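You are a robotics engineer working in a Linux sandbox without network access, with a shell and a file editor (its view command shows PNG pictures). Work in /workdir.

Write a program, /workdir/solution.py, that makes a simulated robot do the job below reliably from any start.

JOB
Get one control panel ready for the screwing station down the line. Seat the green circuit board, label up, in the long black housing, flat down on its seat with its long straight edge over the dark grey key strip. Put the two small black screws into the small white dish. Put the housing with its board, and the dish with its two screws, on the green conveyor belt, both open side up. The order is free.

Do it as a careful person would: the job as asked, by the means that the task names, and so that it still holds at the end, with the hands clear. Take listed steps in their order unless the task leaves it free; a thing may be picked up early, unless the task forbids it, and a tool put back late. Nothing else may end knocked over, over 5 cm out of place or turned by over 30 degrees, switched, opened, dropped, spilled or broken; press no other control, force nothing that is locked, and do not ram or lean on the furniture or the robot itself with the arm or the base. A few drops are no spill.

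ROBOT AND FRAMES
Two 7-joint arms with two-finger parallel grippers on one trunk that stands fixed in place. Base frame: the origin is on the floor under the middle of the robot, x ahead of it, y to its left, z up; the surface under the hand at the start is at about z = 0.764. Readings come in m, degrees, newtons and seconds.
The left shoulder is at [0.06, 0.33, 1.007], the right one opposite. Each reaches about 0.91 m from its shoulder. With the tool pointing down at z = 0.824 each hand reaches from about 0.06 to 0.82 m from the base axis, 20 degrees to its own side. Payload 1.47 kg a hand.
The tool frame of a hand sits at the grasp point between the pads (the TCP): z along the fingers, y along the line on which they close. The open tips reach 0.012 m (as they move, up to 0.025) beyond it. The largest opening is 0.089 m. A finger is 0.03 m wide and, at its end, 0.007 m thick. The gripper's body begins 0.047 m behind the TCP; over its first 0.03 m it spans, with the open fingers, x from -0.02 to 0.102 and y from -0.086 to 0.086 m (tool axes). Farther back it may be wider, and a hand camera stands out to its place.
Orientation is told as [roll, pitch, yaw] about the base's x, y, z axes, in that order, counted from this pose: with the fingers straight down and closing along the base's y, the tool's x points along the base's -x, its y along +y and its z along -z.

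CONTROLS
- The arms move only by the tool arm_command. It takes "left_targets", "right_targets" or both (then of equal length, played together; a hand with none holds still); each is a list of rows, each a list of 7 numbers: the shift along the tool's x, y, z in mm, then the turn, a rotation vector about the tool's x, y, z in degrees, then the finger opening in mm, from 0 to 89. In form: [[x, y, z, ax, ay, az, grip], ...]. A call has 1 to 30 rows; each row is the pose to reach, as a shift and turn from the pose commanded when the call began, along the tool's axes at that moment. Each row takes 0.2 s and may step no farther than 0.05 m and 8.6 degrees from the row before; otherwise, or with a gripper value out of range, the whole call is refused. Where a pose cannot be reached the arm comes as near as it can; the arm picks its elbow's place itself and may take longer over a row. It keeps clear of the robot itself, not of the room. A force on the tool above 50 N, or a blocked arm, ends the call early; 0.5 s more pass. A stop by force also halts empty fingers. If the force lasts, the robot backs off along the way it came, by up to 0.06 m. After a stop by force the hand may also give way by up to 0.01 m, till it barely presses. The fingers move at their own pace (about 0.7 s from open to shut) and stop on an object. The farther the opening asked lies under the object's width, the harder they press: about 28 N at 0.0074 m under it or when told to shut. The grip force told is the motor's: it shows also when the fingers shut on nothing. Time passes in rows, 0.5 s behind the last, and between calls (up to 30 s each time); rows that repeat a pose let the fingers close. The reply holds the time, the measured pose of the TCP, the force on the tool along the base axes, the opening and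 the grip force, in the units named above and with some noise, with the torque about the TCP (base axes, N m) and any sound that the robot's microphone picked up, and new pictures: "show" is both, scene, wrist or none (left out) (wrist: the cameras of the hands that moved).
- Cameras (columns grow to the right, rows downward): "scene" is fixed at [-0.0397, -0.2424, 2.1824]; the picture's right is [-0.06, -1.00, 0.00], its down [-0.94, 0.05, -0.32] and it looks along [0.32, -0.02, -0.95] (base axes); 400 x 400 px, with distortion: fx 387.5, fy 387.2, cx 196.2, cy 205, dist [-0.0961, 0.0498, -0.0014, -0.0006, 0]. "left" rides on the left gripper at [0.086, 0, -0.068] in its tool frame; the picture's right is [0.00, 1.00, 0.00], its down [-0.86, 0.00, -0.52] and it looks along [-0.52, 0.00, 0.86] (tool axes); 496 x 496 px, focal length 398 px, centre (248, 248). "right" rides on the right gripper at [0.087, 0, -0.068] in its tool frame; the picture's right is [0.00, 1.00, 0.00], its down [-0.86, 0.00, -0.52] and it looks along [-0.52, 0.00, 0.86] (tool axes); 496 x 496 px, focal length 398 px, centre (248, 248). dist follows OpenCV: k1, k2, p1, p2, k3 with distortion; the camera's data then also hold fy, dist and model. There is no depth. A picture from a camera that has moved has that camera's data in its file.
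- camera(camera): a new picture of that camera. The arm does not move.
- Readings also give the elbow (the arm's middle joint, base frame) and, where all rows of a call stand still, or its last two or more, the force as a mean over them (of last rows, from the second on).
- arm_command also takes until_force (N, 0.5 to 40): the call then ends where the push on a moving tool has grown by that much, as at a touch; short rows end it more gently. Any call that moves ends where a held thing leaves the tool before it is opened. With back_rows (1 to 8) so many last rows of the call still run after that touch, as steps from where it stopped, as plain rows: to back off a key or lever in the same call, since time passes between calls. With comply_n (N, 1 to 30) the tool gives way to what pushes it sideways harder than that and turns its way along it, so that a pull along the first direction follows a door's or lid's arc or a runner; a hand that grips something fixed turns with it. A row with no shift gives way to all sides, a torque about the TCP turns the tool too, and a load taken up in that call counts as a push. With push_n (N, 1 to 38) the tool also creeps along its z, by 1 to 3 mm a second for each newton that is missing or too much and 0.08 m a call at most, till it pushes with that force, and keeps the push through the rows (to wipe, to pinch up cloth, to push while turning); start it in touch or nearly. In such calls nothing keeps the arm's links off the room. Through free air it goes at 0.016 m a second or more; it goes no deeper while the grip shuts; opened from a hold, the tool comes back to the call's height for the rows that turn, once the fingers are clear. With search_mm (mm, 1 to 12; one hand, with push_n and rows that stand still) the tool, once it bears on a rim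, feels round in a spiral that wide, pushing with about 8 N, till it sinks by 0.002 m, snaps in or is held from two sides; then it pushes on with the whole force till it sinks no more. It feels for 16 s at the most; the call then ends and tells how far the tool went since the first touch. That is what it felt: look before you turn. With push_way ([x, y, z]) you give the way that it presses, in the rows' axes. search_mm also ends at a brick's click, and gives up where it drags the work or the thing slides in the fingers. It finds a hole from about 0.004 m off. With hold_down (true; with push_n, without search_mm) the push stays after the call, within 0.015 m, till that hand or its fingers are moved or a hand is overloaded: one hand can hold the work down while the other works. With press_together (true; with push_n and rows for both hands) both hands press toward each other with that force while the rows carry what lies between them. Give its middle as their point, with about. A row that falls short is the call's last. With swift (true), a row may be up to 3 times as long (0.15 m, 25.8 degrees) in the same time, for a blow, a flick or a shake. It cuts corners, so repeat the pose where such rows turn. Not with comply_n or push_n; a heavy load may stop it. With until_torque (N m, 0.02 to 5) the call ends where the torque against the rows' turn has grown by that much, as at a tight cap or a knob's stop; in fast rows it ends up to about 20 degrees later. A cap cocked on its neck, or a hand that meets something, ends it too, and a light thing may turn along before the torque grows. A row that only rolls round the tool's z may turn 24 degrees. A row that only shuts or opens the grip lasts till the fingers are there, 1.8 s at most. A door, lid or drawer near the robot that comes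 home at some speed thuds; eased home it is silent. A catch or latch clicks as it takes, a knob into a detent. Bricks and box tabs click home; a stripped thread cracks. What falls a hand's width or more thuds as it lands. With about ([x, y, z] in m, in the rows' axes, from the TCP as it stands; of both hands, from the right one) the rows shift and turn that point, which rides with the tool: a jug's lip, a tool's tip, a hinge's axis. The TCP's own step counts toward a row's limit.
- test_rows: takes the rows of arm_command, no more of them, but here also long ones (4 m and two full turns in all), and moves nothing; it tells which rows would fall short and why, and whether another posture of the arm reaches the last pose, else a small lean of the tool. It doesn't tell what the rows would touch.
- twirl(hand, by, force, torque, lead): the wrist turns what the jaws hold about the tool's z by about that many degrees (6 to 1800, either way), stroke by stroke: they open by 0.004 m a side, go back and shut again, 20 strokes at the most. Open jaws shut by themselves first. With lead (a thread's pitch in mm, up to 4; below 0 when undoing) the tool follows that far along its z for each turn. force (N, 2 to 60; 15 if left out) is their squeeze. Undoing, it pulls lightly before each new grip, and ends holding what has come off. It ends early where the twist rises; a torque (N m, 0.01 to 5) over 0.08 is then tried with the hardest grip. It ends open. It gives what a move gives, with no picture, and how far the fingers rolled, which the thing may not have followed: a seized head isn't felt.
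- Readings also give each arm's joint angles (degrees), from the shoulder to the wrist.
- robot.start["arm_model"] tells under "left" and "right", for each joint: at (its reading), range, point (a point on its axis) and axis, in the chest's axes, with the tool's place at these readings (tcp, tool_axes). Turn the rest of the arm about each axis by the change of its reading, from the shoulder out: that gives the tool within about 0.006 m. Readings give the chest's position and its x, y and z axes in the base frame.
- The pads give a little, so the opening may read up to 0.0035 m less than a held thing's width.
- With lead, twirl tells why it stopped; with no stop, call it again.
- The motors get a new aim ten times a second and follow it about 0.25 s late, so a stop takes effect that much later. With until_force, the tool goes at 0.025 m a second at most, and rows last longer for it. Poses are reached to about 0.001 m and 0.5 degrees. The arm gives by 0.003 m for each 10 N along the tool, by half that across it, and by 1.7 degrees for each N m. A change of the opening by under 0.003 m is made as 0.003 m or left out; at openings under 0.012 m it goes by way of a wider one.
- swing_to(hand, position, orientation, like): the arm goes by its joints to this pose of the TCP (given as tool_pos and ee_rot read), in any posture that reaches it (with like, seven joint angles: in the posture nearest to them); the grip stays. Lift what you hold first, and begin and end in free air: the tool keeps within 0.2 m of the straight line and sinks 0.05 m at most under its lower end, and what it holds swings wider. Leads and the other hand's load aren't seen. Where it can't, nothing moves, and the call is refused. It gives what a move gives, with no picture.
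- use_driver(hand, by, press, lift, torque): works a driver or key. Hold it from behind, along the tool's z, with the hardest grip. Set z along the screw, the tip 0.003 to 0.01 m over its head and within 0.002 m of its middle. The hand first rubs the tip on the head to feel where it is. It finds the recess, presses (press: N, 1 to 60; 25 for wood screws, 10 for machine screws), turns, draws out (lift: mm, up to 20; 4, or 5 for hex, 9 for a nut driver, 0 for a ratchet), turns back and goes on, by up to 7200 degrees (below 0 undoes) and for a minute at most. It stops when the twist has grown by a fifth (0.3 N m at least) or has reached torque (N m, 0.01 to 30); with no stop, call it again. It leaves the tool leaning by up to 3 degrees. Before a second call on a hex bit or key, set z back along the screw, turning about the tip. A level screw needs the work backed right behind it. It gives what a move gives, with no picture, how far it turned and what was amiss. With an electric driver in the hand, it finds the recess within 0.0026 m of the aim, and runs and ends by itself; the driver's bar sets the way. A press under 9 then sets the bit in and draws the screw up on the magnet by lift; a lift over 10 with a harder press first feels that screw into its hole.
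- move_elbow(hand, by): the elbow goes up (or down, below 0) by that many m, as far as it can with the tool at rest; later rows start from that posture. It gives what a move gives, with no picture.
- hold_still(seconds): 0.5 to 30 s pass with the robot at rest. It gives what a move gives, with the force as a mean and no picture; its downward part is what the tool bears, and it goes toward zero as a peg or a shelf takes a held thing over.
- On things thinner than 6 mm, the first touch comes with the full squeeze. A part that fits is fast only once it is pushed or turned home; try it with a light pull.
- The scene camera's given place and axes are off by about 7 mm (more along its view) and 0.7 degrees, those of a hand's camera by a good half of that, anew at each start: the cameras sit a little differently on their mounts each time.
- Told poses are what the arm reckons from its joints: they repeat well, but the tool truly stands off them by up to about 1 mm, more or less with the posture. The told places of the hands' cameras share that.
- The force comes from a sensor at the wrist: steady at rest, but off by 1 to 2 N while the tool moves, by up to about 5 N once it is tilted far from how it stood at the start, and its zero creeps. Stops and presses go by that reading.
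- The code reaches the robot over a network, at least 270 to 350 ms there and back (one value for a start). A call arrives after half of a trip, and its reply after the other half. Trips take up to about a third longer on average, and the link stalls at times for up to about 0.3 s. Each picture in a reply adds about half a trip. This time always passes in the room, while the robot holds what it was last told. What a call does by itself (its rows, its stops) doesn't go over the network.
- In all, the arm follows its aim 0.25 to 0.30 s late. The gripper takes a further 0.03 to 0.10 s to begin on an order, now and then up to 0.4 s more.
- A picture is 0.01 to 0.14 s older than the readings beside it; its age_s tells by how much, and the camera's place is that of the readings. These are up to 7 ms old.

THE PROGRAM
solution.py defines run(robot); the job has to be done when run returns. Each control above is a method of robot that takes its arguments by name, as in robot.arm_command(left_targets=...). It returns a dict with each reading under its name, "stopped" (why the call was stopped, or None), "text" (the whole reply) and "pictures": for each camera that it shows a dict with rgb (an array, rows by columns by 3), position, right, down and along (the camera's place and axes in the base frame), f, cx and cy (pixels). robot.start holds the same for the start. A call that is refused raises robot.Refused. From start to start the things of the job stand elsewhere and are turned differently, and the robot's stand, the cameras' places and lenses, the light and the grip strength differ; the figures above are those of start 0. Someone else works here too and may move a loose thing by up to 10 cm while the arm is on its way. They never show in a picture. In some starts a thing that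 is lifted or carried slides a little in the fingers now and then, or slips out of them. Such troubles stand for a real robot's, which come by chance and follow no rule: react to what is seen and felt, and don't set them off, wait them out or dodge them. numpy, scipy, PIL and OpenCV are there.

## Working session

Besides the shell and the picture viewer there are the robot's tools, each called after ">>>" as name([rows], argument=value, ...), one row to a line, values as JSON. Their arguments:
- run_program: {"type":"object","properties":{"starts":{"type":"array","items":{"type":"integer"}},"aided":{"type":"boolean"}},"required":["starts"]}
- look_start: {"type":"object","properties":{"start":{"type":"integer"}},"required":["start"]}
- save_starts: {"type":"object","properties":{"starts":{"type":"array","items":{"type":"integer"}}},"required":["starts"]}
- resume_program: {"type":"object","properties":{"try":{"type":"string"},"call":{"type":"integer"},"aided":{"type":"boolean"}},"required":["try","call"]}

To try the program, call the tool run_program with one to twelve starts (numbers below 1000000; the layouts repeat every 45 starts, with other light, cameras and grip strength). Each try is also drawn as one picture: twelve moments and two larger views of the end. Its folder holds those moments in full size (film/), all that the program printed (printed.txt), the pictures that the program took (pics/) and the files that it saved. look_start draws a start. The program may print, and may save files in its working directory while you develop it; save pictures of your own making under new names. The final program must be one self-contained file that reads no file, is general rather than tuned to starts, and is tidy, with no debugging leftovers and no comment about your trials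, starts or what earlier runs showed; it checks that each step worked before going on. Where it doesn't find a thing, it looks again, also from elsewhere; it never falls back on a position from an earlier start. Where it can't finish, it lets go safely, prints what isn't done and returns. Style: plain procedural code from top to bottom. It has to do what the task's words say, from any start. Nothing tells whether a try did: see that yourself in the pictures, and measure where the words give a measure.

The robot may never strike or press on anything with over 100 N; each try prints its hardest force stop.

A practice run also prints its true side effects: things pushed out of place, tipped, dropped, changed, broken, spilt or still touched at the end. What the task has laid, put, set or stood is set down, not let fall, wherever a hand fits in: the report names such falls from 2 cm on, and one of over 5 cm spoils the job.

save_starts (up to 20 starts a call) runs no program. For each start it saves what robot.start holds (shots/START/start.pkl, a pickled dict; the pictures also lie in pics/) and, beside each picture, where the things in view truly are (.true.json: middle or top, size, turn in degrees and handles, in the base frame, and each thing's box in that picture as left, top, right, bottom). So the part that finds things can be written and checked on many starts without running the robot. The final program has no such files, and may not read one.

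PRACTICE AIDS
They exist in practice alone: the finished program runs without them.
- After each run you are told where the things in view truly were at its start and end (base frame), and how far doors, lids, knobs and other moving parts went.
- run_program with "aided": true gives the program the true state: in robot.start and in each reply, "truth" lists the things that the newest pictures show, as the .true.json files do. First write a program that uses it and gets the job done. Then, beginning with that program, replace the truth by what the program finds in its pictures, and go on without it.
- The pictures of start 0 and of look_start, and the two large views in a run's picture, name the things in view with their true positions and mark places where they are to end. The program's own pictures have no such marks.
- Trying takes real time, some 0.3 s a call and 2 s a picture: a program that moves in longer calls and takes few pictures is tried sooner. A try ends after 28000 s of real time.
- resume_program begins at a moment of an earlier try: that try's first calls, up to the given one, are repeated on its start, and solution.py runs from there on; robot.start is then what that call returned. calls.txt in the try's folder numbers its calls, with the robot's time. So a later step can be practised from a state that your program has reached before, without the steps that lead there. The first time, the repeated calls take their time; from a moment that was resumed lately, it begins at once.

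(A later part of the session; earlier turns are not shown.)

```bash
cd /workdir && cat solution.py | sed -n 830,1240p
```

```text
        del cell["mount"][hand]
        raise Setback(f"the views of the {hand} camera do not agree")


def inspect_panel(scene, near):
    """Measures the housing closely, and the board if it lies in or on it."""
    views = look_around("right", raised(near, 0.015))
    if "right" not in cell["mount"]:
        calibrate(views, near, measure_housing, HOUSING_MARKS, 25)
    board = measure_board(views, near @ frame(*(MM * SEAT_AT)))
    hints = [cell["last"].get("housing"), None if board is None else board @ frame(*(-MM * SEAT_AT))]
    housing = measure_housing(views, near, [hint for hint in hints if hint is not None])
    if housing is None:
        raise Setback("the housing does not show clearly")
    scene["housing"] = cell["last"]["housing"] = housing
    scene["seated"] = board is not None and is_seated(views, board, housing)
    if board is not None:
        scene["board"] = board


def inspect_dish(scene):
    """Measures the dish closely and counts its screws; returns the view from above."""
    for near in (scene["dish"], cell["last"].get("dish")):
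        for _ in range(3):
            if near is None:
                break
            by_rail = abs(near[1, 3] - cell["belt_edge"] - 0.02) < 0.09
            views = look_around("right", near) if by_rail else [look_at("right", near, 0.27)]
            dish = measure_dish(views, near)
            if dish is not None and gap(dish, near) < 0.03:
                scene["dish"] = cell["last"]["dish"] = dish
                scene["in_dish"] = screws_in(dish, views[0])
                return views[0]
            near = dish
    raise Setback("the dish does not show clearly")


def finger_room(room_at, grasp, opening):
    """How much room (mm) the open fingers have at a grasp."""
    x, y = grid(15, 5, 2.5)
    return min(room_at(spread(grasp, x, side * (y + opening / 2 + 5))).min() for side in (-1, 1))


# ---------------------------------------------------------------- the panel

def pick_board(hand, board):
    """Lifts the board by its connector; returns its pose in the hand."""
    for _ in range(3):
        fly(hand, board @ frame(*(MM * CONNECTOR_GRIP)) @ frame(z=0.07), 22)
        seen = measure_board([look(hand)], board)
        if seen is None:
            raise Setback("the board is not where it was")
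        off, board = step_between(board, seen), seen
        if np.linalg.norm(off[:3]) < 15 and np.linalg.norm(off[3:]) < 15:
            break
    if lean(board) < 2 and board[2, 3] < ground(board) + 0.004:
        board = upright(board, ground(board))
    grasp = board @ frame(*(MM * CONNECTOR_GRIP))
    move(hand, grasp @ frame(z=0.025))
    move(hand, grasp @ frame(z=0.012))
    if lower(hand, grasp, 0.003) > 3.5:
        raise Setback("the fingers did not get down beside the connector")
    move(hand, hand_pose(hand) @ frame(z=0.001))
    take(hand, "board", board, 0, 4.5, 10)
    held = np.linalg.inv(hand_pose(hand)) @ board
    carry(hand, raised(upright(board, ground(board)), CARRY + max(board[2, 3] - ground(board) - 0.03, 0))
          @ np.linalg.inv(held))
    return board_in_hand(hand, look(hand), held)


def board_in_hand(hand, view, held):
    here = hand_pose(hand)
    board, agree = fit_part([view], here @ held, BOARD_MARKS, (5, 2, 5, 4, 8, 3), (6, 3, 1.5))
    if agree < 20:
        board = measure_board([view], here @ held)
    if board is None:
        raise Setback("the board does not show in the fingers")
    return np.linalg.inv(here) @ board


def free_place(scene, part, half, grip_at):
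    """A bare place on the mat where both hands reach a part of this half size (mm)."""
    room_at = room_map(scene["views"], frame(*cell["mat"].mean(axis=0)), (200, 440), scene["dish"],
                       lambda points: box(*local(part, points), *half) < 10)
    x, y = grid(*half, 4)
    low, high = cell["mat"]
    best, spot = 8.0, None
    for at_x in np.arange(low[0] + 0.09, high[0] - 0.05, 0.015):
        for at_y in np.arange(low[1] + 0.09, high[1] - 0.09, 0.015):
            for turn in range(-90, 91, 30):
                place = frame(at_x, at_y, MAT_Z, heading(part) + turn)
                grasp = place @ frame(*(MM * grip_at))
                if all(radius(hand, grasp) < REACH - 0.04 and abs(wrist_turn(hand, grasp)) < 155 for hand in SHOULDER):
                    worth = min(room_at(spread(place, x, y)).min(), 35) - 10 * gap(place, part) - abs(turn) / 60
                    if worth > best:
                        best, spot = worth, place
    if spot is None:
        raise Setback("there is no free place within reach of both hands")
    return spot


def hand_over(goal):
    """The left hand lays down what it holds and makes way for the right one."""
    carry("left", raised(goal, CARRY))
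    lower("left", goal, 0.01)
    release("left")
    park("left")


def bring_board_nearer(scene):
    board = scene["board"]
    spot = free_place(scene, board, (28, 72), CONNECTOR_GRIP)
    park("right")
    if "left" not in cell["mount"]:
        calibrate(look_around("left", board), board, measure_board, BOARD_MARKS, 100)
    hand_over(spot @ np.linalg.inv(pick_board("left", board)))
    scene["board"] = spot


def seat_board(scene):
    if radius("right", scene["board"] @ frame(*(MM * CONNECTOR_GRIP))) > REACH:
        bring_board_nearer(scene)
    held, housing = pick_board("right", scene["board"]), scene["housing"]
    for nudge_x, nudge_y in ((0, 0), (-0.8, 0.6), (-0.8, -0.6), (0, 1.2)):
        seat = frame(*(MM * (SEAT_AT + (nudge_x, nudge_y, 0))))
        # Held a little to the side, the board leaves the key strip in sight.
        transport("right", housing @ seat @ frame(-0.012, 0, 0.029) @ np.linalg.inv(held))
        view = look("right")
        held = board_in_hand("right", view, held)
        housing, agree = fit_part([without_green(view)], housing, HOUSING_MARKS, (3, 3, 0.5, 0.1, 0.1, 1), (4, 2))
        if agree < 6:
            raise Setback("the housing is not where it was")
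        goal = housing @ seat @ np.linalg.inv(held)
        move("right", raised(goal, 0.026))
        move("right", raised(goal, 0.021))
        move("right", raised(goal, 0.016))
        height = lower("right", goal, 0.004)
        view = look("right")
        held = board_in_hand("right", view, held)
        if height < 2 and is_seated([view], hand_pose("right") @ held, housing, slack=1.5):
            release("right")
            inspect_panel(scene, housing)
            if not scene["seated"]:
                raise Setback("the board does not lie flat on its seat")
            return
        move("right", raised(hand_pose("right"), 0.026), stride=10)
    raise Setback("the board does not go down on its seat")


def set_on_belt(part, place):
    held = np.linalg.inv(part) @ hand_pose("right")
    carry("right", upright(part, max(part[2, 3] + 0.03, MAT_Z + CARRY)) @ held)
    transport("right", upright(place, MAT_Z + CARRY) @ held)
    if lower("right", place @ held, 0.025) > 20:
        raise Setback("something is in the way on the belt")
    release("right")


def place_on_belt(part, grasp, asides, depth, other):
    """The first of the places beside the lane that keeps clear of the other part."""
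    turn = min((0, 180), key=lambda yaw: abs(wrap(yaw + heading(grasp) - heading(part) + 20))
               + abs(wrap(yaw - heading(part))))
    poses = [frame(lane() + aside, cell["belt_edge"] - depth, BELT_Z, turn) for aside in asides]
    if other is None or not on_belt(other):
        return poses[0]
    return max(poses, key=lambda pose: min(abs(pose[0, 3] - other[0, 3]), 0.11))


def check_panel(board):
    seen, agree = fit_part([look("right")], board, SEATED_MARKS, (4, 4, 1, 1, 1, 3), (5, 2))
    if agree < 10 or gap(seen, board) > 0.005:
        raise Setback("the housing is not where it was")


def press_board(scene):
    """Presses down the higher end of a board that has got stuck just over its seat."""
    board = scene["board"]
    end = max((board @ frame(0.009, y, MM * (BOARD_TOP + finger_length(0))) for y in (-0.066, 0.066)),
              key=lambda pose: pose[2, 3])
    goal = min((end @ frame(yaw=turn) for turn in (0, 180)), key=lambda pose: abs(wrist_turn("right", pose)))
    fly("right", raised(goal, 0.05), 0)
    check_panel(board)
    move("right", raised(goal, 0.02))
    if lower("right", goal, 0.004) < 4:
        # The arm gives by 3 mm for each 10 N.
        command("right", [raised(hand_pose("right"), -MM * depth) for depth in (3, 6, 8, *[10] * 24, 6, 3, 0)])
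    move("right", raised(goal, 0.04), stride=12)
    inspect_panel(scene, scene["housing"])


def ship_housing(scene):
    housing = scene["housing"]
    view = look_at("right", housing, 0.27)
    room_at = room_map([view], housing, (150, 150), scene["dish"],
                       lambda points: housing_edge(*local(housing, points)) < 4)
    grasp = max((housing @ frame(0, MM * along, 0.024, turn) for along in range(-24, 25, 8) for turn in (-90, 90)),
                key=lambda pose: min(finger_room(room_at, pose, 82), 5) - 100 * gap(pose, housing)
                - abs(wrist_turn("right", pose) - 20) / 100)
    fly("right", grasp @ frame(z=0.06), 82)
    check_panel(scene["board"])
    move("right", grasp @ frame(z=0.035))
    height = lower("right", grasp, 0)
    if height > 13:
        raise Setback("the fingers did not get down beside the housing")
    if height > 2:
        move("right", hand_pose("right") @ frame(z=0.004))
    check_panel(scene["board"])
    take("right", "housing", housing, 50, 65, 74)
    place = place_on_belt(housing, grasp, (-0.13, -0.20, 0), 0.18, scene["dish"])
    set_on_belt(housing, place)
    scene["housing"] = cell["last"]["housing"] = place


def do_panel(scene):
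    if scene["housing"] is None:
        raise Setback("the housing is not in sight")
    if scene["board"] is None:
        raise Setback("the board is not in sight")
    for _ in range(2):
        if not scene["seated"] and (off_seat(scene["board"], scene["housing"]) < (3, 3, 3, 5, 5, 1.5)).all():
            press_board(scene)
    if not scene["seated"]:
        seat_board(scene)
    housing, dish = scene["housing"], scene["dish"]
    blocks_lane = housing[0, 3] > lane() - 0.09 and not (dish is not None and on_belt(dish, dish_edge))
    if not on_belt(housing, housing_edge) or lean(housing) > 3 or blocks_lane:
        ship_housing(scene)


# ---------------------------------------------------------------- the screws

def nearest_screw(view, near, dish, within):
    screws = [screw for screw, _ in spot_screws(view, near, within + 20)
              if gap(screw, near) < MM * within and not covers(dish, dish_edge, screw, 0)]
    return min(screws, key=lambda screw: gap(screw, near), default=None)


def screw_grasp(hand, view, screw, dish):
    """A grasp across the screw, or as near to that as the things around it allow."""
    room_at = room_map([view], screw, (80, 80), dish, lambda points: np.hypot(*local(screw, points)) < 8)
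    grasps = [screw @ frame(yaw=turn) @ frame(MM * along, 0, MM * finger_length(18))
              for along in (0, -4, 4, -8, 8, -11, 11, -13, 13) for turn in range(0, 360, 10)]
    return max(grasps, key=lambda grasp: (
        np.interp(finger_room(room_at, grasp, 18), [-20, 1, 3, 10], [-100, 0, 3, 5]) - (gap(grasp, screw) / 0.007) ** 2
        - abs(wrap(2 * (heading(grasp) - heading(screw)))) / 50 - max(abs(wrist_turn(hand, grasp)) - 90, 0) / 10))


def pick_screw(hand, screw, grasp, dish):
    fly(hand, raised(grasp, 0.05), 18)
    view, calibrated = look(hand), hand in cell["mount"]
    again = nearest_screw(view, screw, dish, 6 if calibrated else 12)
    # In this slanting view a screw may hide behind the dish or merge with something dark.
    if again is None and bare([view], screw, *grid(8, 8, 1)).all() and not covers(dish, dish_edge, screw, 25):
        raise Setback("a screw is not where it was")
    if again is not None and calibrated:
        grasp = frame(*(again[:3, 3] - screw[:3, 3])) @ grasp
    move(hand, raised(grasp, 0.03))
    if lower(hand, grasp, 0.005) > 3:
        raise Setback("the fingers did not get down beside the screw")
    move(hand, raised(hand_pose(hand), -0.001))
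    take(hand, "screw", screw, 0, 1.8, 12)
    carry(hand, raised(grasp, CARRY))


def bring_screw_nearer(scene, view, screw):
    grasp = screw_grasp("left", view, screw, scene["dish"])
    spot = free_place(scene, upright(grasp, MAT_Z), (20, 20), np.zeros(3))
    park("right")
    pick_screw("left", screw, grasp, scene["dish"])
    hand_over(raised(spot, grasp[2, 3] - MAT_Z))
    return spot


def check_dish(dish):
    """Makes sure that the dish is still there; returns it as the hand now sees it."""
    seen, agree = fit_part([look("right")], dish, DISH_MARKS, (5, 5, 0.5, 0.1, 0.1, 3), (6, 3, 1.5))
    if agree < 14 or gap(seen, dish) > 0.012:
        raise Setback("the dish is not where it was")
    return seen


def drop_pose(dish, inside):
    """Where the fingers go in the dish: along it, at the end away from the screws in it."""
    end = max((dish @ frame(0, side * 0.015, DISH_FLOOR + MM * finger_length(12)) for side in (-1, 1)),
              key=lambda pose: min([gap(pose, screw) for screw in inside] + [1]))
    return min((end @ frame(yaw=turn) for turn in (-90, 90)), key=lambda pose: abs(wrist_turn("right", pose)))


def put_screw_in_dish(scene):
    dish = scene["dish"]
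    goal = drop_pose(dish, scene["in_dish"])
    # From a step back the camera sees the whole dish beyond the fingers.
    transport("right", goal @ frame(-0.025, 0, CARRY - DISH_FLOOR))
    goal = check_dish(dish) @ np.linalg.inv(dish) @ goal
    carry("right", raised(goal, 0.025))
    if lower("right", goal, 0.004) > 8:
        raise Setback("the fingers did not get down into the dish")
    move("right", raised(hand_pose("right"), 0.0015))
    release("right", 13)
    count = len(scene["in_dish"])
    inspect_dish(scene)
    if len(scene["in_dish"]) <= count:
        raise Setback("the screw is not in the dish")


def fetch_screw(scene, place):
    """Puts the screw at a place into the dish, if a closer look shows one there."""
    view = look_at("right", place, 0.27)
    screw = nearest_screw(view, place, scene["dish"], 20)
    if screw is None:
        return
    if radius("right", screw) > REACH > radius("left", screw):
        fetch_screw(scene, bring_screw_nearer(scene, view, screw))
    else:
        pick_screw("right", screw, screw_grasp("right", view, screw, scene["dish"]), scene["dish"])
        put_screw_in_dish(scene)


def fill_dish(scene):
    inspect_dish(scene)
    if lean(scene["dish"]) > 4:
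        ship_dish(scene)
        inspect_dish(scene)
    for place in scene["screws"]:
        if len(scene["in_dish"]) < 2:
            fetch_screw(scene, place)
    if len(scene["in_dish"]) < 2:
        raise Setback("a screw is not in sight")


def ship_dish(scene):
    view = inspect_dish(scene)
    dish = scene["dish"]
    if on_belt(dish, dish_edge) and lean(dish) <= 4:
        return
    room_at = room_map([view], dish, (100, 100), None, lambda points: dish_edge(*local(dish, points)) < 4)
    grasp = max((dish @ frame(0, MM * along, 0.0235, turn) for along in range(-15, 16, 5) for turn in (-90, 90)),
                key=lambda pose: min(finger_room(room_at, pose, 72), 8) - 200 * gap(pose, dish)
                - abs(wrist_turn("right", pose)) / 100)
    fly("right", grasp @ frame(z=0.06), 72)
    seen = check_dish(dish)
    grasp = seen @ np.linalg.inv(dish) @ grasp
    move("right", grasp @ frame(z=0.025))
    height = lower("right", grasp, 0)
    if height > 10:
        raise Setback("the fingers did not get down beside the dish")
    if height > 2:
        move("right", hand_pose("right") @ frame(z=0.002))
    take("right", "dish", seen, 45, 55, 64)
    place = place_on_belt(seen, grasp, (0, -0.13, 0.10), 0.11, scene["housing"])
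    set_on_belt(seen, place)
    scene["dish"] = cell["last"]["dish"] = place


# ---------------------------------------------------------------- the whole job

def still_to_do(scene):
    housing, dish = scene.get("housing"), scene.get("dish")
    checks = {"the board is not seated in the housing": scene.get("seated"),
              "the housing is not on the belt":
                  housing is not None and on_belt(housing, housing_edge) and lean(housing) <= 3,
              "the two screws are not in the dish": len(scene.get("in_dish", [])) >= 2,
              "the dish is not on the belt": dish is not None and on_belt(dish, dish_edge) and lean(dish) <= 4}
    return [words for words, done in checks.items() if not done]


def work(number):
    """One round: a survey, whatever is left to do, and a close look at the result."""
    park("right")
    park("left")
    scene = cell["scene"] = survey(number)
    for task in (do_panel, fill_dish, ship_dish):
        # A task that keeps failing is passed over once, as the next one may clear its way.
        cell["turns"][task] += 1
        if cell["turns"][task] % PATIENCE:
            task(scene)
    inspect_dish(scene)
    if scene["housing"] is not None:
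        inspect_panel(scene, scene["housing"])
    if still_to_do(scene):
        raise Setback("; ".join(still_to_do(scene)))


def attempt(step, *arguments):
    """Runs a step and tells whether it worked."""
    try:
        step(*arguments)
    except (Setback, cell["robot"].Refused) as trouble:
        print("Setback:", trouble)
        return False
    return True


def run(robot):
    cell.clear()
    cell.update(robot=robot, reply=robot.start, opening={"left": 89, "right": 89}, held={},
                white={}, mount={}, scene={}, last={}, turns=Counter())
    for number in range(ROUNDS):
        if attempt(work, number):
            break
        for hand in list(cell["held"]):
            attempt(put_back, hand)
    for hand in SHOULDER:
        attempt(park, hand)
    undone = still_to_do(cell["scene"])
    print("Not done: " + "; ".join(undone) if undone else "The panel and its screws are on the belt.")
```

>>> run_program(starts=[1023,1024,1025,1026,1027,1028,1029,1030,1031,1032,1033,1034])

```text
start 1023: the program ran to its end; ended at 341 s after 169 calls; force stops 0; side effects: none; picture: runs/029_start1023/film.png
truly, at the start (base frame, m): circuit board middle [0.533, 0.12, 0.765], turned -176.0 degrees; board seat top [0.471, -0.248, 0.772], turned -90.0 degrees; small black screw middle [0.626, -0.085, 0.762], turned 159.0 degrees; screw dish top [0.609, -0.201, 0.762], turned -93.0 degrees; panel housing middle [0.469, -0.249, 0.775], turned -90.0 degrees; conveyor belt middle [0.335, -0.786, 0.728], turned -90.0 degrees; screw dish middle [0.609, -0.201, 0.769], turned -93.0 degrees; screwdriver bit middle [0.516, -0.478, 0.771], turned to -0.0 degrees (shut 0.0, open 360.0); torque ring middle [0.549, -0.478, 0.771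], turned to -0.0 degrees (shut -90.0, open 90.0); screwdriver trigger middle [0.608, -0.48, 0.795], turned to -0.0 degrees (shut 0.0, open 9.0); electric screwdriver middle [0.643, -0.478, 0.771], turned -90.0 degrees; broad dust brush middle [0.711, -0.04, 0.768], turned 92.0 degrees; silicone key strip middle [0.587, 0.267, 0.768], turned -2.0 degrees; silicone key strip middle [0.49, -0.249, 0.767], turned -90.0 degrees; lot card middle [0.466, 0.3, 0.761], turned -90.0 degrees; silicone key strip middle [0.593, 0.289, 0.768], turned -1.0 degrees
truly, at the end (base frame, m): circuit board middle [0.334, -0.719, 0.781], turned -90.0 degrees; board seat top [0.333, -0.718, 0.776], turned -90.0 degrees; small black screw middle [0.462, -0.655, 0.77], turned -170.0 degrees; screw dish top [0.462, -0.643, 0.766], turned -90.0 degrees; panel housing middle [0.331, -0.719, 0.779], turned -90.0 degrees; conveyor belt middle [0.335, -0.786, 0.728], turned -90.0 degrees; screw dish middle [0.462, -0.643, 0.773], turned -90.0 degrees; screwdriver bit middle [0.516, -0.478, 0.771], turned to -0.0 degrees (shut 0.0, open 360.0); lot card middle [0.466, 0.3, 0.761], turned -90.0 degrees; torque ring middle [0.549, -0.478, 0.771], turned to -0.0 degrees (shut -90.0, open 90.0); screwdriver trigger middle [0.608, -0.48, 0.795], turned to -0.0 degrees (shut 0.0, open 9.0); silicone key strip middle [0.593, 0.333, 0.768], turned -3.0 degrees; silicone key strip middle [0.589, 0.311, 0.768], turned -3.0 degrees; key strip tray middle [0.59, 0.3, 0.771], turned -92.0 degrees; silicone key strip middle [0.593, 0.289, 0.768], turned -1.0 degrees; electric screwdriver middle [0.643, -0.478, 0.771], turned -90.0 degrees
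truly, parts that move: screwdriver bit turns from 0 (shut) to 360 (open) degrees: -0 at the start, -0 to -0 on the way, -0 at the end; torque ring turns from -90 (shut) to 90 (open) degrees: -0 at the start, -0 to -0 on the way, -0 at the end; screwdriver trigger turns from 0 (shut) to 9 (open) degrees: -0 at the start, -0 to -0 on the way, -0 at the end; tester power switch turns from -12 (shut) to 12 (open) degrees: -12 at the start, -12 to -12 on the way, -12 at the end; test button slides from 0 (shut) to 4 (open) mm: -0 at the start, -0 to -0 on the way, -0 at the end; direction switch slides from -5 (shut) to 5 (open) mm: 5 at the start, 5 to 5 on the way, 5 at the end; screwdriver speed dial turns from -45 (shut) to 45 (open) degrees: 45 at the start, 45 to 45 on the way, 45 at the end; supply power switch turns from -12 (shut) to 12 (open) degrees: 12 at the start, 12 to 12 on the way, 12 at the end
Setback: the right hand was stopped in row 8 (right hand): the held thing left the tool; the commanded pose is now the measured one
The panel and its screws are on the belt.

start 1024: the program ran to its end; ended at 345 s after 169 calls; force stops 0; side effects: none; picture: runs/029_start1024/film.png
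truly, at the start (base frame, m): circuit board middle [0.462, 0.064, 0.765], turned -178.0 degrees; board seat top [0.421, -0.248, 0.772], turned -90.0 degrees; screw dish top [0.56, -0.297, 0.762], turned 15.0 degrees; panel housing middle [0.419, -0.249, 0.775], turned -90.0 degrees; conveyor belt middle [0.285, -0.786, 0.728], turned -90.0 degrees; screw dish middle [0.56, -0.297, 0.769], turned 15.0 degrees; screwdriver bit middle [0.466, -0.478, 0.771], turned to -0.0 degrees (shut 0.0, open 360.0); torque ring middle [0.499, -0.478, 0.771], turned to -0.0 degrees (shut -90.0, open 90.0); screwdriver trigger middle [0.558, -0.48, 0.795], turned to -0.0 degrees (shut 0.0, open 9.0); silicone key strip middle [0.44, -0.249, 0.767], turned -90.0 degrees; electric screwdriver middle [0.593, -0.478, 0.771], turned -90.0 degrees; broad dust brush middle [0.661, -0.04, 0.768], turned 92.0 degrees; direction switch middle [0.665, -0.485, 0.791], slid to 0.005 (shut -0.005, open 0.005)
truly, at the end (base frame, m): circuit board middle [0.285, -0.71, 0.781], turned -90.0 degrees; board seat top [0.286, -0.71, 0.776], turned -90.0 degrees; screw dish top [0.413, -0.639, 0.766], turned -90.0 degrees; small black screw middle [0.414, -0.623, 0.77], turned 175.0 degrees; panel housing middle [0.284, -0.711, 0.779], turned -90.0 degrees; conveyor belt middle [0.285, -0.786, 0.728], turned -90.0 degrees; screw dish middle [0.413, -0.639, 0.773], turned -90.0 degrees; screwdriver bit middle [0.466, -0.478, 0.771], turned to -0.0 degrees (shut 0.0, open 360.0); torque ring middle [0.499, -0.478, 0.771], turned to -0.0 degrees (shut -90.0, open 90.0); lot card middle [0.416, 0.3, 0.761], turned -90.0 degrees; silicone key strip middle [0.305, -0.711, 0.771], turned -90.0 degrees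; screwdriver trigger middle [0.558, -0.48, 0.795], turned to -0.0 degrees (shut 0.0, open 9.0); silicone key strip middle [0.543, 0.333, 0.768], turned -3.0 degrees; silicone key strip middle [0.539, 0.311, 0.768], turned -3.0 degrees; electric screwdriver middle [0.593, -0.478, 0.771], turned -90.0 degrees; key strip tray middle [0.54, 0.3, 0.771], turned -92.0 degrees
truly, parts that move: screwdriver bit turns from 0 (shut) to 360 (open) degrees: -0 at the start, -0 to -0 on the way, -0 at the end; torque ring turns from -90 (shut) to 90 (open) degrees: -0 at the start, -0 to -0 on the way, -0 at the end; screwdriver trigger turns from 0 (shut) to 9 (open) degrees: -0 at the start, -0 to -0 on the way, -0 at the end; direction switch slides from -5 (shut) to 5 (open) mm: 5 at the start, 5 to 5 on the way, 5 at the end; tester power switch turns from -12 (shut) to 12 (open) degrees: -12 at the start, -12 to -12 on the way, -12 at the end; test button slides from 0 (shut) to 4 (open) mm: -0 at the start, -0 to -0 on the way, -0 at the end; tester lid turns from 0 (shut) to 100 (open) degrees: -0 at the start, -0 to -0 on the way, -0 at the end; counter reset button slides from 0 (shut) to 4 (open) mm: -0 at the start, -0 to -0 on the way, -0 at the end
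Setback: the right hand was stopped in row 7 (right hand): the held thing left the tool; the commanded pose is now the measured one
The panel and its screws are on the belt.

start 1025: the program ran to its end; ended at 338 s after 161 calls; force stops 0; side effects: none; picture: runs/029_start1025/film.png
truly, at the start (base frame, m): circuit board middle [0.574, 0.106, 0.765], turned -9.0 degrees; board seat top [0.471, -0.298, 0.772], turned -90.0 degrees; screw dish top [0.609, -0.323, 0.762], turned 85.0 degrees; panel housing middle [0.469, -0.299, 0.775], turned -90.0 degrees; conveyor belt middle [0.335, -0.836, 0.728], turned -90.0 degrees; screw dish middle [0.609, -0.323, 0.769], turned 85.0 degrees; screwdriver bit middle [0.516, -0.528, 0.771], turned to -0.0 degrees (shut 0.0, open 360.0); torque ring middle [0.549, -0.528, 0.771], turned to -0.0 degrees (shut -90.0, open 90.0); screwdriver trigger middle [0.608, -0.53, 0.795], turned to -0.0 degrees (shut 0.0, open 9.0); silicone key strip middle [0.49, -0.299, 0.767], turned -90.0 degrees; electric screwdriver middle [0.643, -0.528, 0.771], turned -90.0 degrees; lot card middle [0.466, 0.25, 0.761], turned -90.0 degrees
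truly, at the end (base frame, m): circuit board middle [0.328, -0.767, 0.781], turned -91.0 degrees; board seat top [0.329, -0.768, 0.776], turned -91.0 degrees; small black screw middle [0.456, -0.677, 0.77], turned -8.0 degrees; screw dish top [0.458, -0.696, 0.766], turned 90.0 degrees; panel housing middle [0.327, -0.769, 0.779], turned -91.0 degrees; conveyor belt middle [0.335, -0.836, 0.728], turned -90.0 degrees; screw dish middle [0.458, -0.696, 0.773], turned 90.0 degrees; screwdriver bit middle [0.516, -0.528, 0.771], turned to -0.0 degrees (shut 0.0, open 360.0); torque ring middle [0.549, -0.528, 0.771], turned to -0.0 degrees (shut -90.0, open 90.0); screwdriver trigger middle [0.608, -0.53, 0.795], turned to -0.0 degrees (shut 0.0, open 9.0); lot card middle [0.466, 0.25, 0.761], turned -90.0 degrees; electric screwdriver middle [0.643, -0.528, 0.771], turned -90.0 degrees; silicone key strip middle [0.593, 0.283, 0.768], turned -3.0 degrees; silicone key strip middle [0.589, 0.261, 0.768], turned -3.0 degrees; key strip tray middle [0.59, 0.25, 0.771], turned -92.0 degrees; silicone key strip middle [0.593, 0.239, 0.768], turned -1.0 degrees
truly, parts that move: screwdriver bit turns from 0 (shut) to 360 (open) degrees: -0 at the start, -0 to -0 on the way, -0 at the end; torque ring turns from -90 (shut) to 90 (open) degrees: -0 at the start, -0 to -0 on the way, -0 at the end; screwdriver trigger turns from 0 (shut) to 9 (open) degrees: -0 at the start, -0 to -0 on the way, -0 at the end; direction switch slides from -5 (shut) to 5 (open) mm: 5 at the start, 5 to 5 on the way, 5 at the end; test button slides from 0 (shut) to 4 (open) mm: -0 at the start, -0 to -0 on the way, -0 at the end; tester power switch turns from -12 (shut) to 12 (open) degrees: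 -12 at the start, -12 to -12 on the way, -12 at the end; tester lid turns from 0 (shut) to 100 (open) degrees: -0 at the start, -0 to -0 on the way, -0 at the end; screwdriver speed dial turns from -45 (shut) to 45 (open) degrees: 45 at the start, 45 to 45 on the way, 45 at the end
The panel and its screws are on the belt.

start 1026: the program ran to its end; ended at 292 s after 139 calls; force stops 0; side effects: none; picture: runs/029_start1026/film.png
truly, at the start (base frame, m): circuit board middle [0.399, 0.022, 0.765], turned 64.0 degrees; board seat top [0.371, -0.298, 0.772], turned -90.0 degrees; small black screw middle [0.453, -0.27, 0.762], turned -29.0 degrees; screw dish top [0.532, -0.343, 0.762], turned 85.0 degrees; small black screw middle [0.489, -0.259, 0.762], turned -145.0 degrees; panel housing middle [0.369, -0.299, 0.775], turned -90.0 degrees; conveyor belt middle [0.235, -0.836, 0.728], turned -90.0 degrees; screw dish middle [0.532, -0.343, 0.769], turned 85.0 degrees; screwdriver bit middle [0.416, -0.528, 0.771], turned to -0.0 degrees (shut 0.0, open 360.0); screwdriver trigger middle [0.508, -0.53, 0.795], turned to -0.0 degrees (shut 0.0, open 9.0); torque ring middle [0.449, -0.528, 0.771], turned to -0.0 degrees (shut -90.0, open 90.0); electric screwdriver middle [0.543, -0.528, 0.771], turned -90.0 degrees; silicone key strip middle [0.39, -0.299, 0.767], turned -90.0 degrees; broad dust brush middle [0.611, -0.09, 0.768], turned 92.0 degrees; direction switch middle [0.615, -0.535, 0.791], slid to 0.005 (shut -0.005, open 0.005); silicone key strip middle [0.487, 0.217, 0.768], turned -2.0 degrees
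truly, at the end (base frame, m): circuit board middle [0.232, -0.764, 0.781], turned -90.0 degrees; board seat top [0.233, -0.765, 0.776], turned -90.0 degrees; small black screw middle [0.361, -0.712, 0.77], turned 5.0 degrees; screw dish top [0.361, -0.694, 0.766], turned 90.0 degrees; small black screw middle [0.361, -0.68, 0.77], turned 24.0 degrees; panel housing middle [0.231, -0.766, 0.779], turned -90.0 degrees; conveyor belt middle [0.235, -0.836, 0.728], turned -90.0 degrees; screw dish middle [0.361, -0.694, 0.773], turned 90.0 degrees; screwdriver bit middle [0.416, -0.528, 0.771], turned to -0.0 degrees (shut 0.0, open 360.0); torque ring middle [0.449, -0.528, 0.771], turned to -0.0 degrees (shut -90.0, open 90.0); screwdriver trigger middle [0.508, -0.53, 0.795], turned to -0.0 degrees (shut 0.0, open 9.0); electric screwdriver middle [0.543, -0.528, 0.771], turned -90.0 degrees; lot card middle [0.366, 0.25, 0.761], turned -90.0 degrees; silicone key strip middle [0.493, 0.283, 0.768], turned -3.0 degrees; silicone key strip middle [0.489, 0.261, 0.768], turned -3.0 degrees; silicone key strip middle [0.252, -0.765, 0.771], turned -90.0 degrees
truly, parts that move: screwdriver bit turns from 0 (shut) to 360 (open) degrees: -0 at the start, -0 to -0 on the way, -0 at the end; screwdriver trigger turns from 0 (shut) to 9 (open) degrees: -0 at the start, -0 to -0 on the way, -0 at the end; torque ring turns from -90 (shut) to 90 (open) degrees: -0 at the start, -0 to -0 on the way, -0 at the end; direction switch slides from -5 (shut) to 5 (open) mm: 5 at the start, 5 to 5 on the way, 5 at the end; test button slides from 0 (shut) to 4 (open) mm: -0 at the start, -0 to -0 on the way, -0 at the end; tester power switch turns from -12 (shut) to 12 (open)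 degrees: -12 at the start, -12 to -12 on the way, -12 at the end; tester lid turns from 0 (shut) to 100 (open) degrees: -0 at the start, -0 to -0 on the way, -0 at the end; screwdriver speed dial turns from -45 (shut) to 45 (open) degrees: 45 at the start, 45 to 45 on the way, 45 at the end
The panel and its screws are on the belt.

start 1027: the program ran to its end; ended at 316 s after 161 calls; force stops 0; side effects: none; picture: runs/029_start1027/film.png
truly, at the start (base frame, m): circuit board middle [0.513, 0.194, 0.765], turned -7.0 degrees; board seat top [0.371, -0.248, 0.772], turned -90.0 degrees; screw dish top [0.578, -0.285, 0.762], turned -170.0 degrees; small black screw middle [0.471, -0.139, 0.762], turned -162.0 degrees; panel housing middle [0.369, -0.249, 0.775], turned -90.0 degrees; conveyor belt middle [0.235, -0.786, 0.728], turned -90.0 degrees; screw dish middle [0.578, -0.285, 0.769], turned -170.0 degrees; broad dust brush middle [0.611, -0.04, 0.768], turned 92.0 degrees; silicone key strip middle [0.39, -0.249, 0.767], turned -90.0 degrees; screwdriver trigger middle [0.508, -0.48, 0.795], turned to -0.0 degrees (shut 0.0, open 9.0); screwdriver bit middle [0.416, -0.478, 0.771], turned to -0.0 degrees (shut 0.0, open 360.0); torque ring middle [0.449, -0.478, 0.771], turned to -0.0 degrees (shut -90.0, open 90.0); electric screwdriver middle [0.543, -0.478, 0.771], turned -90.0 degrees; direction switch middle [0.615, -0.485, 0.791], slid to 0.005 (shut -0.005, open 0.005); screwdriver cord middle [0.724, -0.194, 0.757]; tester power switch middle [0.751, 0.107, 0.808], turned to -12.0 degrees (shut -12.0, open 12.0)
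truly, at the end (base frame, m): circuit board middle [0.229, -0.708, 0.781], turned -90.0 degrees; board seat top [0.228, -0.708, 0.776], turned -90.0 degrees; small black screw middle [0.358, -0.618, 0.77], turned 162.0 degrees; screw dish top [0.356, -0.636, 0.766], turned 90.0 degrees; small black screw middle [0.356, -0.65, 0.77], turned 158.0 degrees; panel housing middle [0.226, -0.709, 0.779], turned -90.0 degrees; conveyor belt middle [0.235, -0.786, 0.728], turned -90.0 degrees; screw dish middle [0.356, -0.636, 0.773], turned 90.0 degrees; screwdriver bit middle [0.416, -0.478, 0.771], turned to -0.0 degrees (shut 0.0, open 360.0); torque ring middle [0.449, -0.478, 0.771], turned to -0.0 degrees (shut -90.0, open 90.0); screwdriver trigger middle [0.508, -0.48, 0.795], turned to -0.0 degrees (shut 0.0, open 9.0); lot card middle [0.366, 0.3, 0.761], turned -90.0 degrees; silicone key strip middle [0.493, 0.333, 0.768], turned -3.0 degrees; silicone key strip middle [0.489, 0.311, 0.768], turned -3.0 degrees; electric screwdriver middle [0.543, -0.478, 0.771], turned -90.0 degrees; key strip tray middle [0.49, 0.3, 0.771], turned -92.0 degrees
truly, parts that move: screwdriver trigger turns from 0 (shut) to 9 (open) degrees: -0 at the start, -0 to -0 on the way, -0 at the end; screwdriver bit turns from 0 (shut) to 360 (open) degrees: -0 at the start, -0 to -0 on the way, -0 at the end; torque ring turns from -90 (shut) to 90 (open) degrees: -0 at the start, -0 to -0 on the way, -0 at the end; direction switch slides from -5 (shut) to 5 (open) mm: 5 at the start, 5 to 5 on the way, 5 at the end; tester power switch turns from -12 (shut) to 12 (open) degrees: -12 at the start, -12 to -12 on the way, -12 at the end; test button slides from 0 (shut) to 4 (open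) mm: -0 at the start, -0 to -0 on the way, -0 at the end; tester lid turns from 0 (shut) to 100 (open) degrees: -0 at the start, -0 to -0 on the way, -0 at the end; screwdriver speed dial turns from -45 (shut) to 45 (open) degrees: 45 at the start, 45 to 45 on the way, 45 at the end
The panel and its screws are on the belt.

start 1028: the program ran to its end; ended at 339 s after 168 calls; force stops 0; side effects: none; picture: runs/029_start1028/film.png
truly, at the start (base frame, m): circuit board middle [0.486, -0.046, 0.765], turned -159.0 degrees; board seat top [0.421, -0.248, 0.772], turned -90.0 degrees; screw dish top [0.619, -0.215, 0.762], turned -100.0 degrees; small black screw middle [0.481, -0.176, 0.762], turned 3.0 degrees; panel housing middle [0.419, -0.249, 0.775], turned -90.0 degrees; conveyor belt middle [0.285, -0.786, 0.728], turned -90.0 degrees; screw dish middle [0.619, -0.215, 0.769], turned -100.0 degrees; screwdriver bit middle [0.466, -0.478, 0.771], turned to -0.0 degrees (shut 0.0, open 360.0); silicone key strip middle [0.44, -0.249, 0.767], turned -90.0 degrees; torque ring middle [0.499, -0.478, 0.771], turned to -0.0 degrees (shut -90.0, open 90.0); screwdriver trigger middle [0.558, -0.48, 0.795], turned to -0.0 degrees (shut 0.0, open 9.0); broad dust brush middle [0.661, -0.04, 0.768], turned 92.0 degrees; electric screwdriver middle [0.593, -0.478, 0.771], turned -90.0 degrees; direction switch middle [0.665, -0.484, 0.791], slid to 0.005 (shut -0.005, open 0.005)
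truly, at the end (base frame, m): circuit board middle [0.277, -0.707, 0.781], turned -90.0 degrees; board seat top [0.277, -0.708, 0.776], turned -91.0 degrees; small black screw middle [0.402, -0.622, 0.773], turned -162.0 degrees; screw dish top [0.404, -0.638, 0.766], turned -90.0 degrees; small black screw middle [0.403, -0.651, 0.77], turned 22.0 degrees; panel housing middle [0.275, -0.709, 0.779], turned -91.0 degrees; conveyor belt middle [0.285, -0.786, 0.728], turned -90.0 degrees; screw dish middle [0.404, -0.638, 0.773], turned -90.0 degrees; screwdriver bit middle [0.466, -0.478, 0.771], turned to -0.0 degrees (shut 0.0, open 360.0); torque ring middle [0.499, -0.478, 0.771], turned to -0.0 degrees (shut -90.0, open 90.0); silicone key strip middle [0.296, -0.71, 0.771], turned -91.0 degrees; screwdriver trigger middle [0.558, -0.48, 0.795], turned to -0.0 degrees (shut 0.0, open 9.0); electric screwdriver middle [0.593, -0.478, 0.771], turned -90.0 degrees; key strip tray middle [0.54, 0.3, 0.771], turned -92.0 degrees; direction switch middle [0.665, -0.484, 0.791], slid to 0.005 (shut -0.005, open 0.005)
truly, parts that move: screwdriver bit turns from 0 (shut) to 360 (open) degrees: -0 at the start, -0 to -0 on the way, -0 at the end; torque ring turns from -90 (shut) to 90 (open) degrees: -0 at the start, -0 to -0 on the way, -0 at the end; screwdriver trigger turns from 0 (shut) to 9 (open) degrees: -0 at the start, -0 to -0 on the way, -0 at the end; direction switch slides from -5 (shut) to 5 (open) mm: 5 at the start, 5 to 5 on the way, 5 at the end; tester power switch turns from -12 (shut) to 12 (open) degrees: -12 at the start, -12 to -12 on the way, -12 at the end; test button slides from 0 (shut) to 4 (open) mm: -0 at the start, -0 to -0 on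 the way, -0 at the end; counter reset button slides from 0 (shut) to 4 (open) mm: -0 at the start, -0 to -0 on the way, -0 at the end; screwdriver speed dial turns from -45 (shut) to 45 (open) degrees: 45 at the start, 45 to 45 on the way, 45 at the end
Setback: the fingers did not get hold of the screw
The panel and its screws are on the belt.

start 1029: the program ran to its end; ended at 281 s after 138 calls; force stops 0; side effects: none; picture: runs/029_start1029/film.png
truly, at the start (base frame, m): circuit board middle [0.432, 0.09, 0.765], turned 56.0 degrees; board seat top [0.371, -0.298, 0.772], turned -90.0 degrees; screw dish top [0.597, -0.398, 0.762], turned 33.0 degrees; panel housing middle [0.369, -0.299, 0.775], turned -90.0 degrees; conveyor belt middle [0.235, -0.836, 0.728], turned -90.0 degrees; screw dish middle [0.597, -0.398, 0.769], turned 33.0 degrees; screwdriver bit middle [0.416, -0.528, 0.771], turned to -0.0 degrees (shut 0.0, open 360.0); torque ring middle [0.449, -0.528, 0.771], turned to -0.0 degrees (shut -90.0, open 90.0); silicone key strip middle [0.39, -0.299, 0.767], turned -90.0 degrees; screwdriver trigger middle [0.508, -0.53, 0.795], turned to -0.0 degrees (shut 0.0, open 9.0); electric screwdriver middle [0.543, -0.528, 0.771], turned -90.0 degrees; direction switch middle [0.615, -0.534, 0.791], slid to 0.005 (shut -0.005, open 0.005); broad dust brush middle [0.611, -0.09, 0.768], turned 92.0 degrees; silicone key strip middle [0.487, 0.217, 0.768], turned -2.0 degrees; silicone key strip middle [0.493, 0.239, 0.768], turned -1.0 degrees; lot card middle [0.366, 0.25, 0.761], turned -90.0 degrees
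truly, at the end (base frame, m): circuit board middle [0.238, -0.762, 0.781], turned -90.0 degrees; board seat top [0.238, -0.763, 0.776], turned -90.0 degrees; small black screw middle [0.366, -0.701, 0.77], turned -161.0 degrees; screw dish top [0.365, -0.691, 0.766], turned 90.0 degrees; small black screw middle [0.365, -0.679, 0.77], turned 7.0 degrees; panel housing middle [0.236, -0.764, 0.779], turned -90.0 degrees; conveyor belt middle [0.235, -0.836, 0.728], turned -90.0 degrees; screw dish middle [0.365, -0.691, 0.773], turned 90.0 degrees; screwdriver bit middle [0.416, -0.528, 0.771], turned to -0.0 degrees (shut 0.0, open 360.0); torque ring middle [0.449, -0.528, 0.771], turned to -0.0 degrees (shut -90.0, open 90.0); screwdriver trigger middle [0.508, -0.53, 0.795], turned to -0.0 degrees (shut 0.0, open 9.0); electric screwdriver middle [0.543, -0.528, 0.771], turned -90.0 degrees; lot card middle [0.366, 0.25, 0.761], turned -90.0 degrees; silicone key strip middle [0.493, 0.283, 0.768], turned -3.0 degrees; silicone key strip middle [0.489, 0.261, 0.768], turned -3.0 degrees; silicone key strip middle [0.257, -0.763, 0.771], turned -90.0 degrees
truly, parts that move: screwdriver bit turns from 0 (shut) to 360 (open) degrees: -0 at the start, -0 to -0 on the way, -0 at the end; torque ring turns from -90 (shut) to 90 (open) degrees: -0 at the start, -0 to -0 on the way, -0 at the end; screwdriver trigger turns from 0 (shut) to 9 (open) degrees: -0 at the start, -0 to -0 on the way, -0 at the end; direction switch slides from -5 (shut) to 5 (open) mm: 5 at the start, 5 to 5 on the way, 5 at the end; test button slides from 0 (shut) to 4 (open) mm: -0 at the start, -0 to -0 on the way, -0 at the end; tester power switch turns from -12 (shut) to 12 (open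) degrees: -12 at the start, -12 to -12 on the way, -12 at the end; tester lid turns from 0 (shut) to 100 (open) degrees: -0 at the start, -0 to -0 on the way, -0 at the end; counter reset button slides from 0 (shut) to 4 (open) mm: -0 at the start, -0 to -0 on the way, -0 at the end
The panel and its screws are on the belt.

start 1030: the program ran to its end; ended at 269 s after 138 calls; force stops 0; side effects: none; picture: runs/029_start1030/film.png
truly, at the start (base frame, m): circuit board middle [0.5, 0.147, 0.765], turned -147.0 degrees; board seat top [0.471, -0.248, 0.772], turned -90.0 degrees; small black screw middle [0.566, -0.274, 0.762], turned -53.0 degrees; screw dish top [0.623, -0.401, 0.762], turned 11.0 degrees; small black screw middle [0.505, 0.029, 0.762], turned -32.0 degrees; panel housing middle [0.469, -0.249, 0.775], turned -90.0 degrees; conveyor belt middle [0.335, -0.786, 0.728], turned -90.0 degrees; screw dish middle [0.623, -0.401, 0.769], turned 11.0 degrees; silicone key strip middle [0.49, -0.249, 0.767], turned -90.0 degrees; broad dust brush middle [0.711, -0.04, 0.768], turned 92.0 degrees; screwdriver bit middle [0.516, -0.478, 0.771], turned to -0.0 degrees (shut 0.0, open 360.0); torque ring middle [0.549, -0.478, 0.771], turned to -0.0 degrees (shut -90.0, open 90.0); screwdriver trigger middle [0.608, -0.48, 0.795], turned to -0.0 degrees (shut 0.0, open 9.0); electric screwdriver middle [0.643, -0.478, 0.771], turned -90.0 degrees; silicone key strip middle [0.587, 0.267, 0.768], turned -2.0 degrees
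truly, at the end (base frame, m): circuit board middle [0.333, -0.717, 0.781], turned -90.0 degrees; board seat top [0.332, -0.717, 0.776], turned -90.0 degrees; small black screw middle [0.461, -0.663, 0.77], turned 175.0 degrees; screw dish top [0.461, -0.648, 0.766], turned -90.0 degrees; small black screw middle [0.46, -0.634, 0.77], turned -158.0 degrees; panel housing middle [0.33, -0.718, 0.779], turned -90.0 degrees; conveyor belt middle [0.335, -0.786, 0.728], turned -90.0 degrees; screw dish middle [0.461, -0.648, 0.773], turned -90.0 degrees; silicone key strip middle [0.351, -0.718, 0.771], turned -90.0 degrees; screwdriver bit middle [0.516, -0.478, 0.771], turned to -0.0 degrees (shut 0.0, open 360.0); lot card middle [0.466, 0.3, 0.761], turned -90.0 degrees; torque ring middle [0.549, -0.478, 0.771], turned to -0.0 degrees (shut -90.0, open 90.0); screwdriver trigger middle [0.608, -0.48, 0.795], turned to -0.0 degrees (shut 0.0, open 9.0); silicone key strip middle [0.593, 0.333, 0.768], turned -3.0 degrees; silicone key strip middle [0.589, 0.311, 0.768], turned -3.0 degrees; key strip tray middle [0.59, 0.3, 0.771], turned -92.0 degrees
truly, parts that move: screwdriver bit turns from 0 (shut) to 360 (open) degrees: -0 at the start, -0 to -0 on the way, -0 at the end; torque ring turns from -90 (shut) to 90 (open) degrees: -0 at the start, -0 to -0 on the way, -0 at the end; screwdriver trigger turns from 0 (shut) to 9 (open) degrees: -0 at the start, -0 to -0 on the way, -0 at the end; direction switch slides from -5 (shut) to 5 (open) mm: 5 at the start, 5 to 5 on the way, 5 at the end; tester power switch turns from -12 (shut) to 12 (open) degrees: -12 at the start, -12 to -12 on the way, -12 at the end; screwdriver speed dial turns from -45 (shut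) to 45 (open) degrees: 45 at the start, 45 to 45 on the way, 45 at the end; supply power switch turns from -12 (shut) to 12 (open) degrees: 12 at the start, 12 to 12 on the way, 12 at the end
The panel and its screws are on the belt.

start 1031: the program ran to its end; ended at 270 s after 137 calls; force stops 0; side effects: none; picture: runs/029_start1031/film.png
truly, at the start (base frame, m): circuit board middle [0.358, -0.019, 0.765], turned 82.0 degrees; board seat top [0.371, -0.248, 0.772], turned -90.0 degrees; screw dish top [0.507, -0.321, 0.762], turned -58.0 degrees; panel housing middle [0.369, -0.249, 0.775], turned -90.0 degrees; conveyor belt middle [0.235, -0.786, 0.728], turned -90.0 degrees; screw dish middle [0.507, -0.321, 0.769], turned -58.0 degrees; screwdriver trigger middle [0.508, -0.48, 0.795], turned to -0.0 degrees (shut 0.0, open 9.0); screwdriver bit middle [0.416, -0.478, 0.771], turned to -0.0 degrees (shut 0.0, open 360.0); torque ring middle [0.449, -0.478, 0.771], turned to -0.0 degrees (shut -90.0, open 90.0); electric screwdriver middle [0.543, -0.478, 0.771], turned -90.0 degrees; direction switch middle [0.615, -0.484, 0.791], slid to 0.005 (shut -0.005, open 0.005); silicone key strip middle [0.39, -0.249, 0.767], turned -90.0 degrees; broad dust brush middle [0.611, -0.04, 0.768], turned 92.0 degrees; silicone key strip middle [0.487, 0.267, 0.768], turned -2.0 degrees
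truly, at the end (base frame, m): circuit board middle [0.249, -0.716, 0.781], turned -90.0 degrees; board seat top [0.248, -0.716, 0.776], turned -90.0 degrees; small black screw middle [0.377, -0.628, 0.77], turned -7.0 degrees; screw dish top [0.377, -0.648, 0.766], turned -91.0 degrees; small black screw middle [0.377, -0.664, 0.77], turned -24.0 degrees; panel housing middle [0.246, -0.717, 0.779], turned -90.0 degrees; conveyor belt middle [0.235, -0.786, 0.728], turned -90.0 degrees; screw dish middle [0.377, -0.648, 0.773], turned -91.0 degrees; screwdriver bit middle [0.416, -0.478, 0.771], turned to -0.0 degrees (shut 0.0, open 360.0); torque ring middle [0.449, -0.478, 0.771], turned to -0.0 degrees (shut -90.0, open 90.0); screwdriver trigger middle [0.508, -0.48, 0.795], turned to -0.0 degrees (shut 0.0, open 9.0); lot card middle [0.366, 0.3, 0.761], turned -90.0 degrees; silicone key strip middle [0.493, 0.333, 0.768], turned -3.0 degrees; silicone key strip middle [0.267, -0.718, 0.771], turned -91.0 degrees; silicone key strip middle [0.489, 0.311, 0.768], turned -3.0 degrees; electric screwdriver middle [0.543, -0.478, 0.771], turned -90.0 degrees
truly, parts that move: screwdriver trigger turns from 0 (shut) to 9 (open) degrees: -0 at the start, -0 to -0 on the way, -0 at the end; screwdriver bit turns from 0 (shut) to 360 (open) degrees: -0 at the start, -0 to -0 on the way, -0 at the end; torque ring turns from -90 (shut) to 90 (open) degrees: -0 at the start, -0 to -0 on the way, -0 at the end; direction switch slides from -5 (shut) to 5 (open) mm: 5 at the start, 5 to 5 on the way, 5 at the end; tester power switch turns from -12 (shut) to 12 (open) degrees: -12 at the start, -12 to -12 on the way, -12 at the end; test button slides from 0 (shut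) to 4 (open) mm: -0 at the start, -0 to -0 on the way, -0 at the end; tester lid turns from 0 (shut) to 100 (open) degrees: -0 at the start, -0 to -0 on the way, -0 at the end; counter reset button slides from 0 (shut) to 4 (open) mm: -0 at the start, -0 to -0 on the way, -0 at the end
The panel and its screws are on the belt.

start 1032: the program ran to its end; ended at 462 s after 228 calls; force stops 0; side effects: none; picture: runs/029_start1032/film.png
truly, at the start (base frame, m): circuit board middle [0.477, 0.001, 0.765], turned 95.0 degrees; board seat top [0.471, -0.248, 0.772], turned -90.0 degrees; screw dish top [0.683, -0.344, 0.762], turned 167.0 degrees; small black screw middle [0.615, -0.26, 0.762], turned -28.0 degrees; panel housing middle [0.469, -0.249, 0.775], turned -90.0 degrees; conveyor belt middle [0.335, -0.786, 0.728], turned -90.0 degrees; screw dish middle [0.683, -0.344, 0.769], turned 167.0 degrees; screwdriver bit middle [0.516, -0.478, 0.771], turned to -0.0 degrees (shut 0.0, open 360.0); torque ring middle [0.549, -0.478, 0.771], turned to -0.0 degrees (shut -90.0, open 90.0); screwdriver trigger middle [0.608, -0.48, 0.795], turned to -0.0 degrees (shut 0.0, open 9.0); electric screwdriver middle [0.643, -0.478, 0.771], turned -90.0 degrees; silicone key strip middle [0.49, -0.249, 0.767], turned -90.0 degrees; direction switch middle [0.715, -0.484, 0.791], slid to 0.005 (shut -0.005, open 0.005)
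truly, at the end (base frame, m): circuit board middle [0.332, -0.711, 0.781], turned -90.0 degrees; board seat top [0.333, -0.712, 0.776], turned -90.0 degrees; screw dish top [0.462, -0.641, 0.766], turned 90.0 degrees; panel housing middle [0.331, -0.713, 0.779], turned -90.0 degrees; conveyor belt middle [0.335, -0.786, 0.728], turned -90.0 degrees; screw dish middle [0.462, -0.641, 0.773], turned 90.0 degrees; silicone key strip middle [0.352, -0.713, 0.771], turned -89.0 degrees; screwdriver bit middle [0.516, -0.478, 0.771], turned to -0.0 degrees (shut 0.0, open 360.0); lot card middle [0.466, 0.3, 0.761], turned -90.0 degrees; torque ring middle [0.549, -0.478, 0.771], turned to -0.0 degrees (shut -90.0, open 90.0); screwdriver trigger middle [0.608, -0.48, 0.795], turned to -0.0 degrees (shut 0.0, open 9.0); silicone key strip middle [0.593, 0.333, 0.768], turned -3.0 degrees; silicone key strip middle [0.589, 0.311, 0.768], turned -3.0 degrees; key strip tray middle [0.59, 0.3, 0.771], turned -92.0 degrees; silicone key strip middle [0.593, 0.289, 0.768], turned -1.0 degrees; electric screwdriver middle [0.643, -0.478, 0.771], turned -90.0 degrees
truly, parts that move: screwdriver bit turns from 0 (shut) to 360 (open) degrees: -0 at the start, -0 to -0 on the way, -0 at the end; torque ring turns from -90 (shut) to 90 (open) degrees: -0 at the start, -0 to -0 on the way, -0 at the end; screwdriver trigger turns from 0 (shut) to 9 (open) degrees: -0 at the start, -0 to -0 on the way, -0 at the end; direction switch slides from -5 (shut) to 5 (open) mm: 5 at the start, 5 to 5 on the way, 5 at the end; tester power switch turns from -12 (shut) to 12 (open) degrees: -12 at the start, -12 to -12 on the way, -12 at the end; test button slides from 0 (shut) to 4 (open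) mm: -0 at the start, -0 to -0 on the way, -0 at the end; counter reset button slides from 0 (shut) to 4 (open) mm: -0 at the start, -0 to -0 on the way, -0 at the end; tester lid turns from 0 (shut) to 100 (open) degrees: -0 at the start, -0 to -0 on the way, -0 at the end
Setback: the right hand was stopped in row 2 (right hand): the held thing left the tool; the commanded pose is now the measured one
Setback: the right hand was stopped in row 7 (right hand): the held thing left the tool; the commanded pose is now the measured one
Setback: the right hand was stopped in row 6 (right hand): the held thing left the tool; the commanded pose is now the measured one
The panel and its screws are on the belt.

start 1033: the program ran to its end; ended at 348 s after 167 calls; force stops 0; side effects: none; picture: runs/029_start1033/film.png
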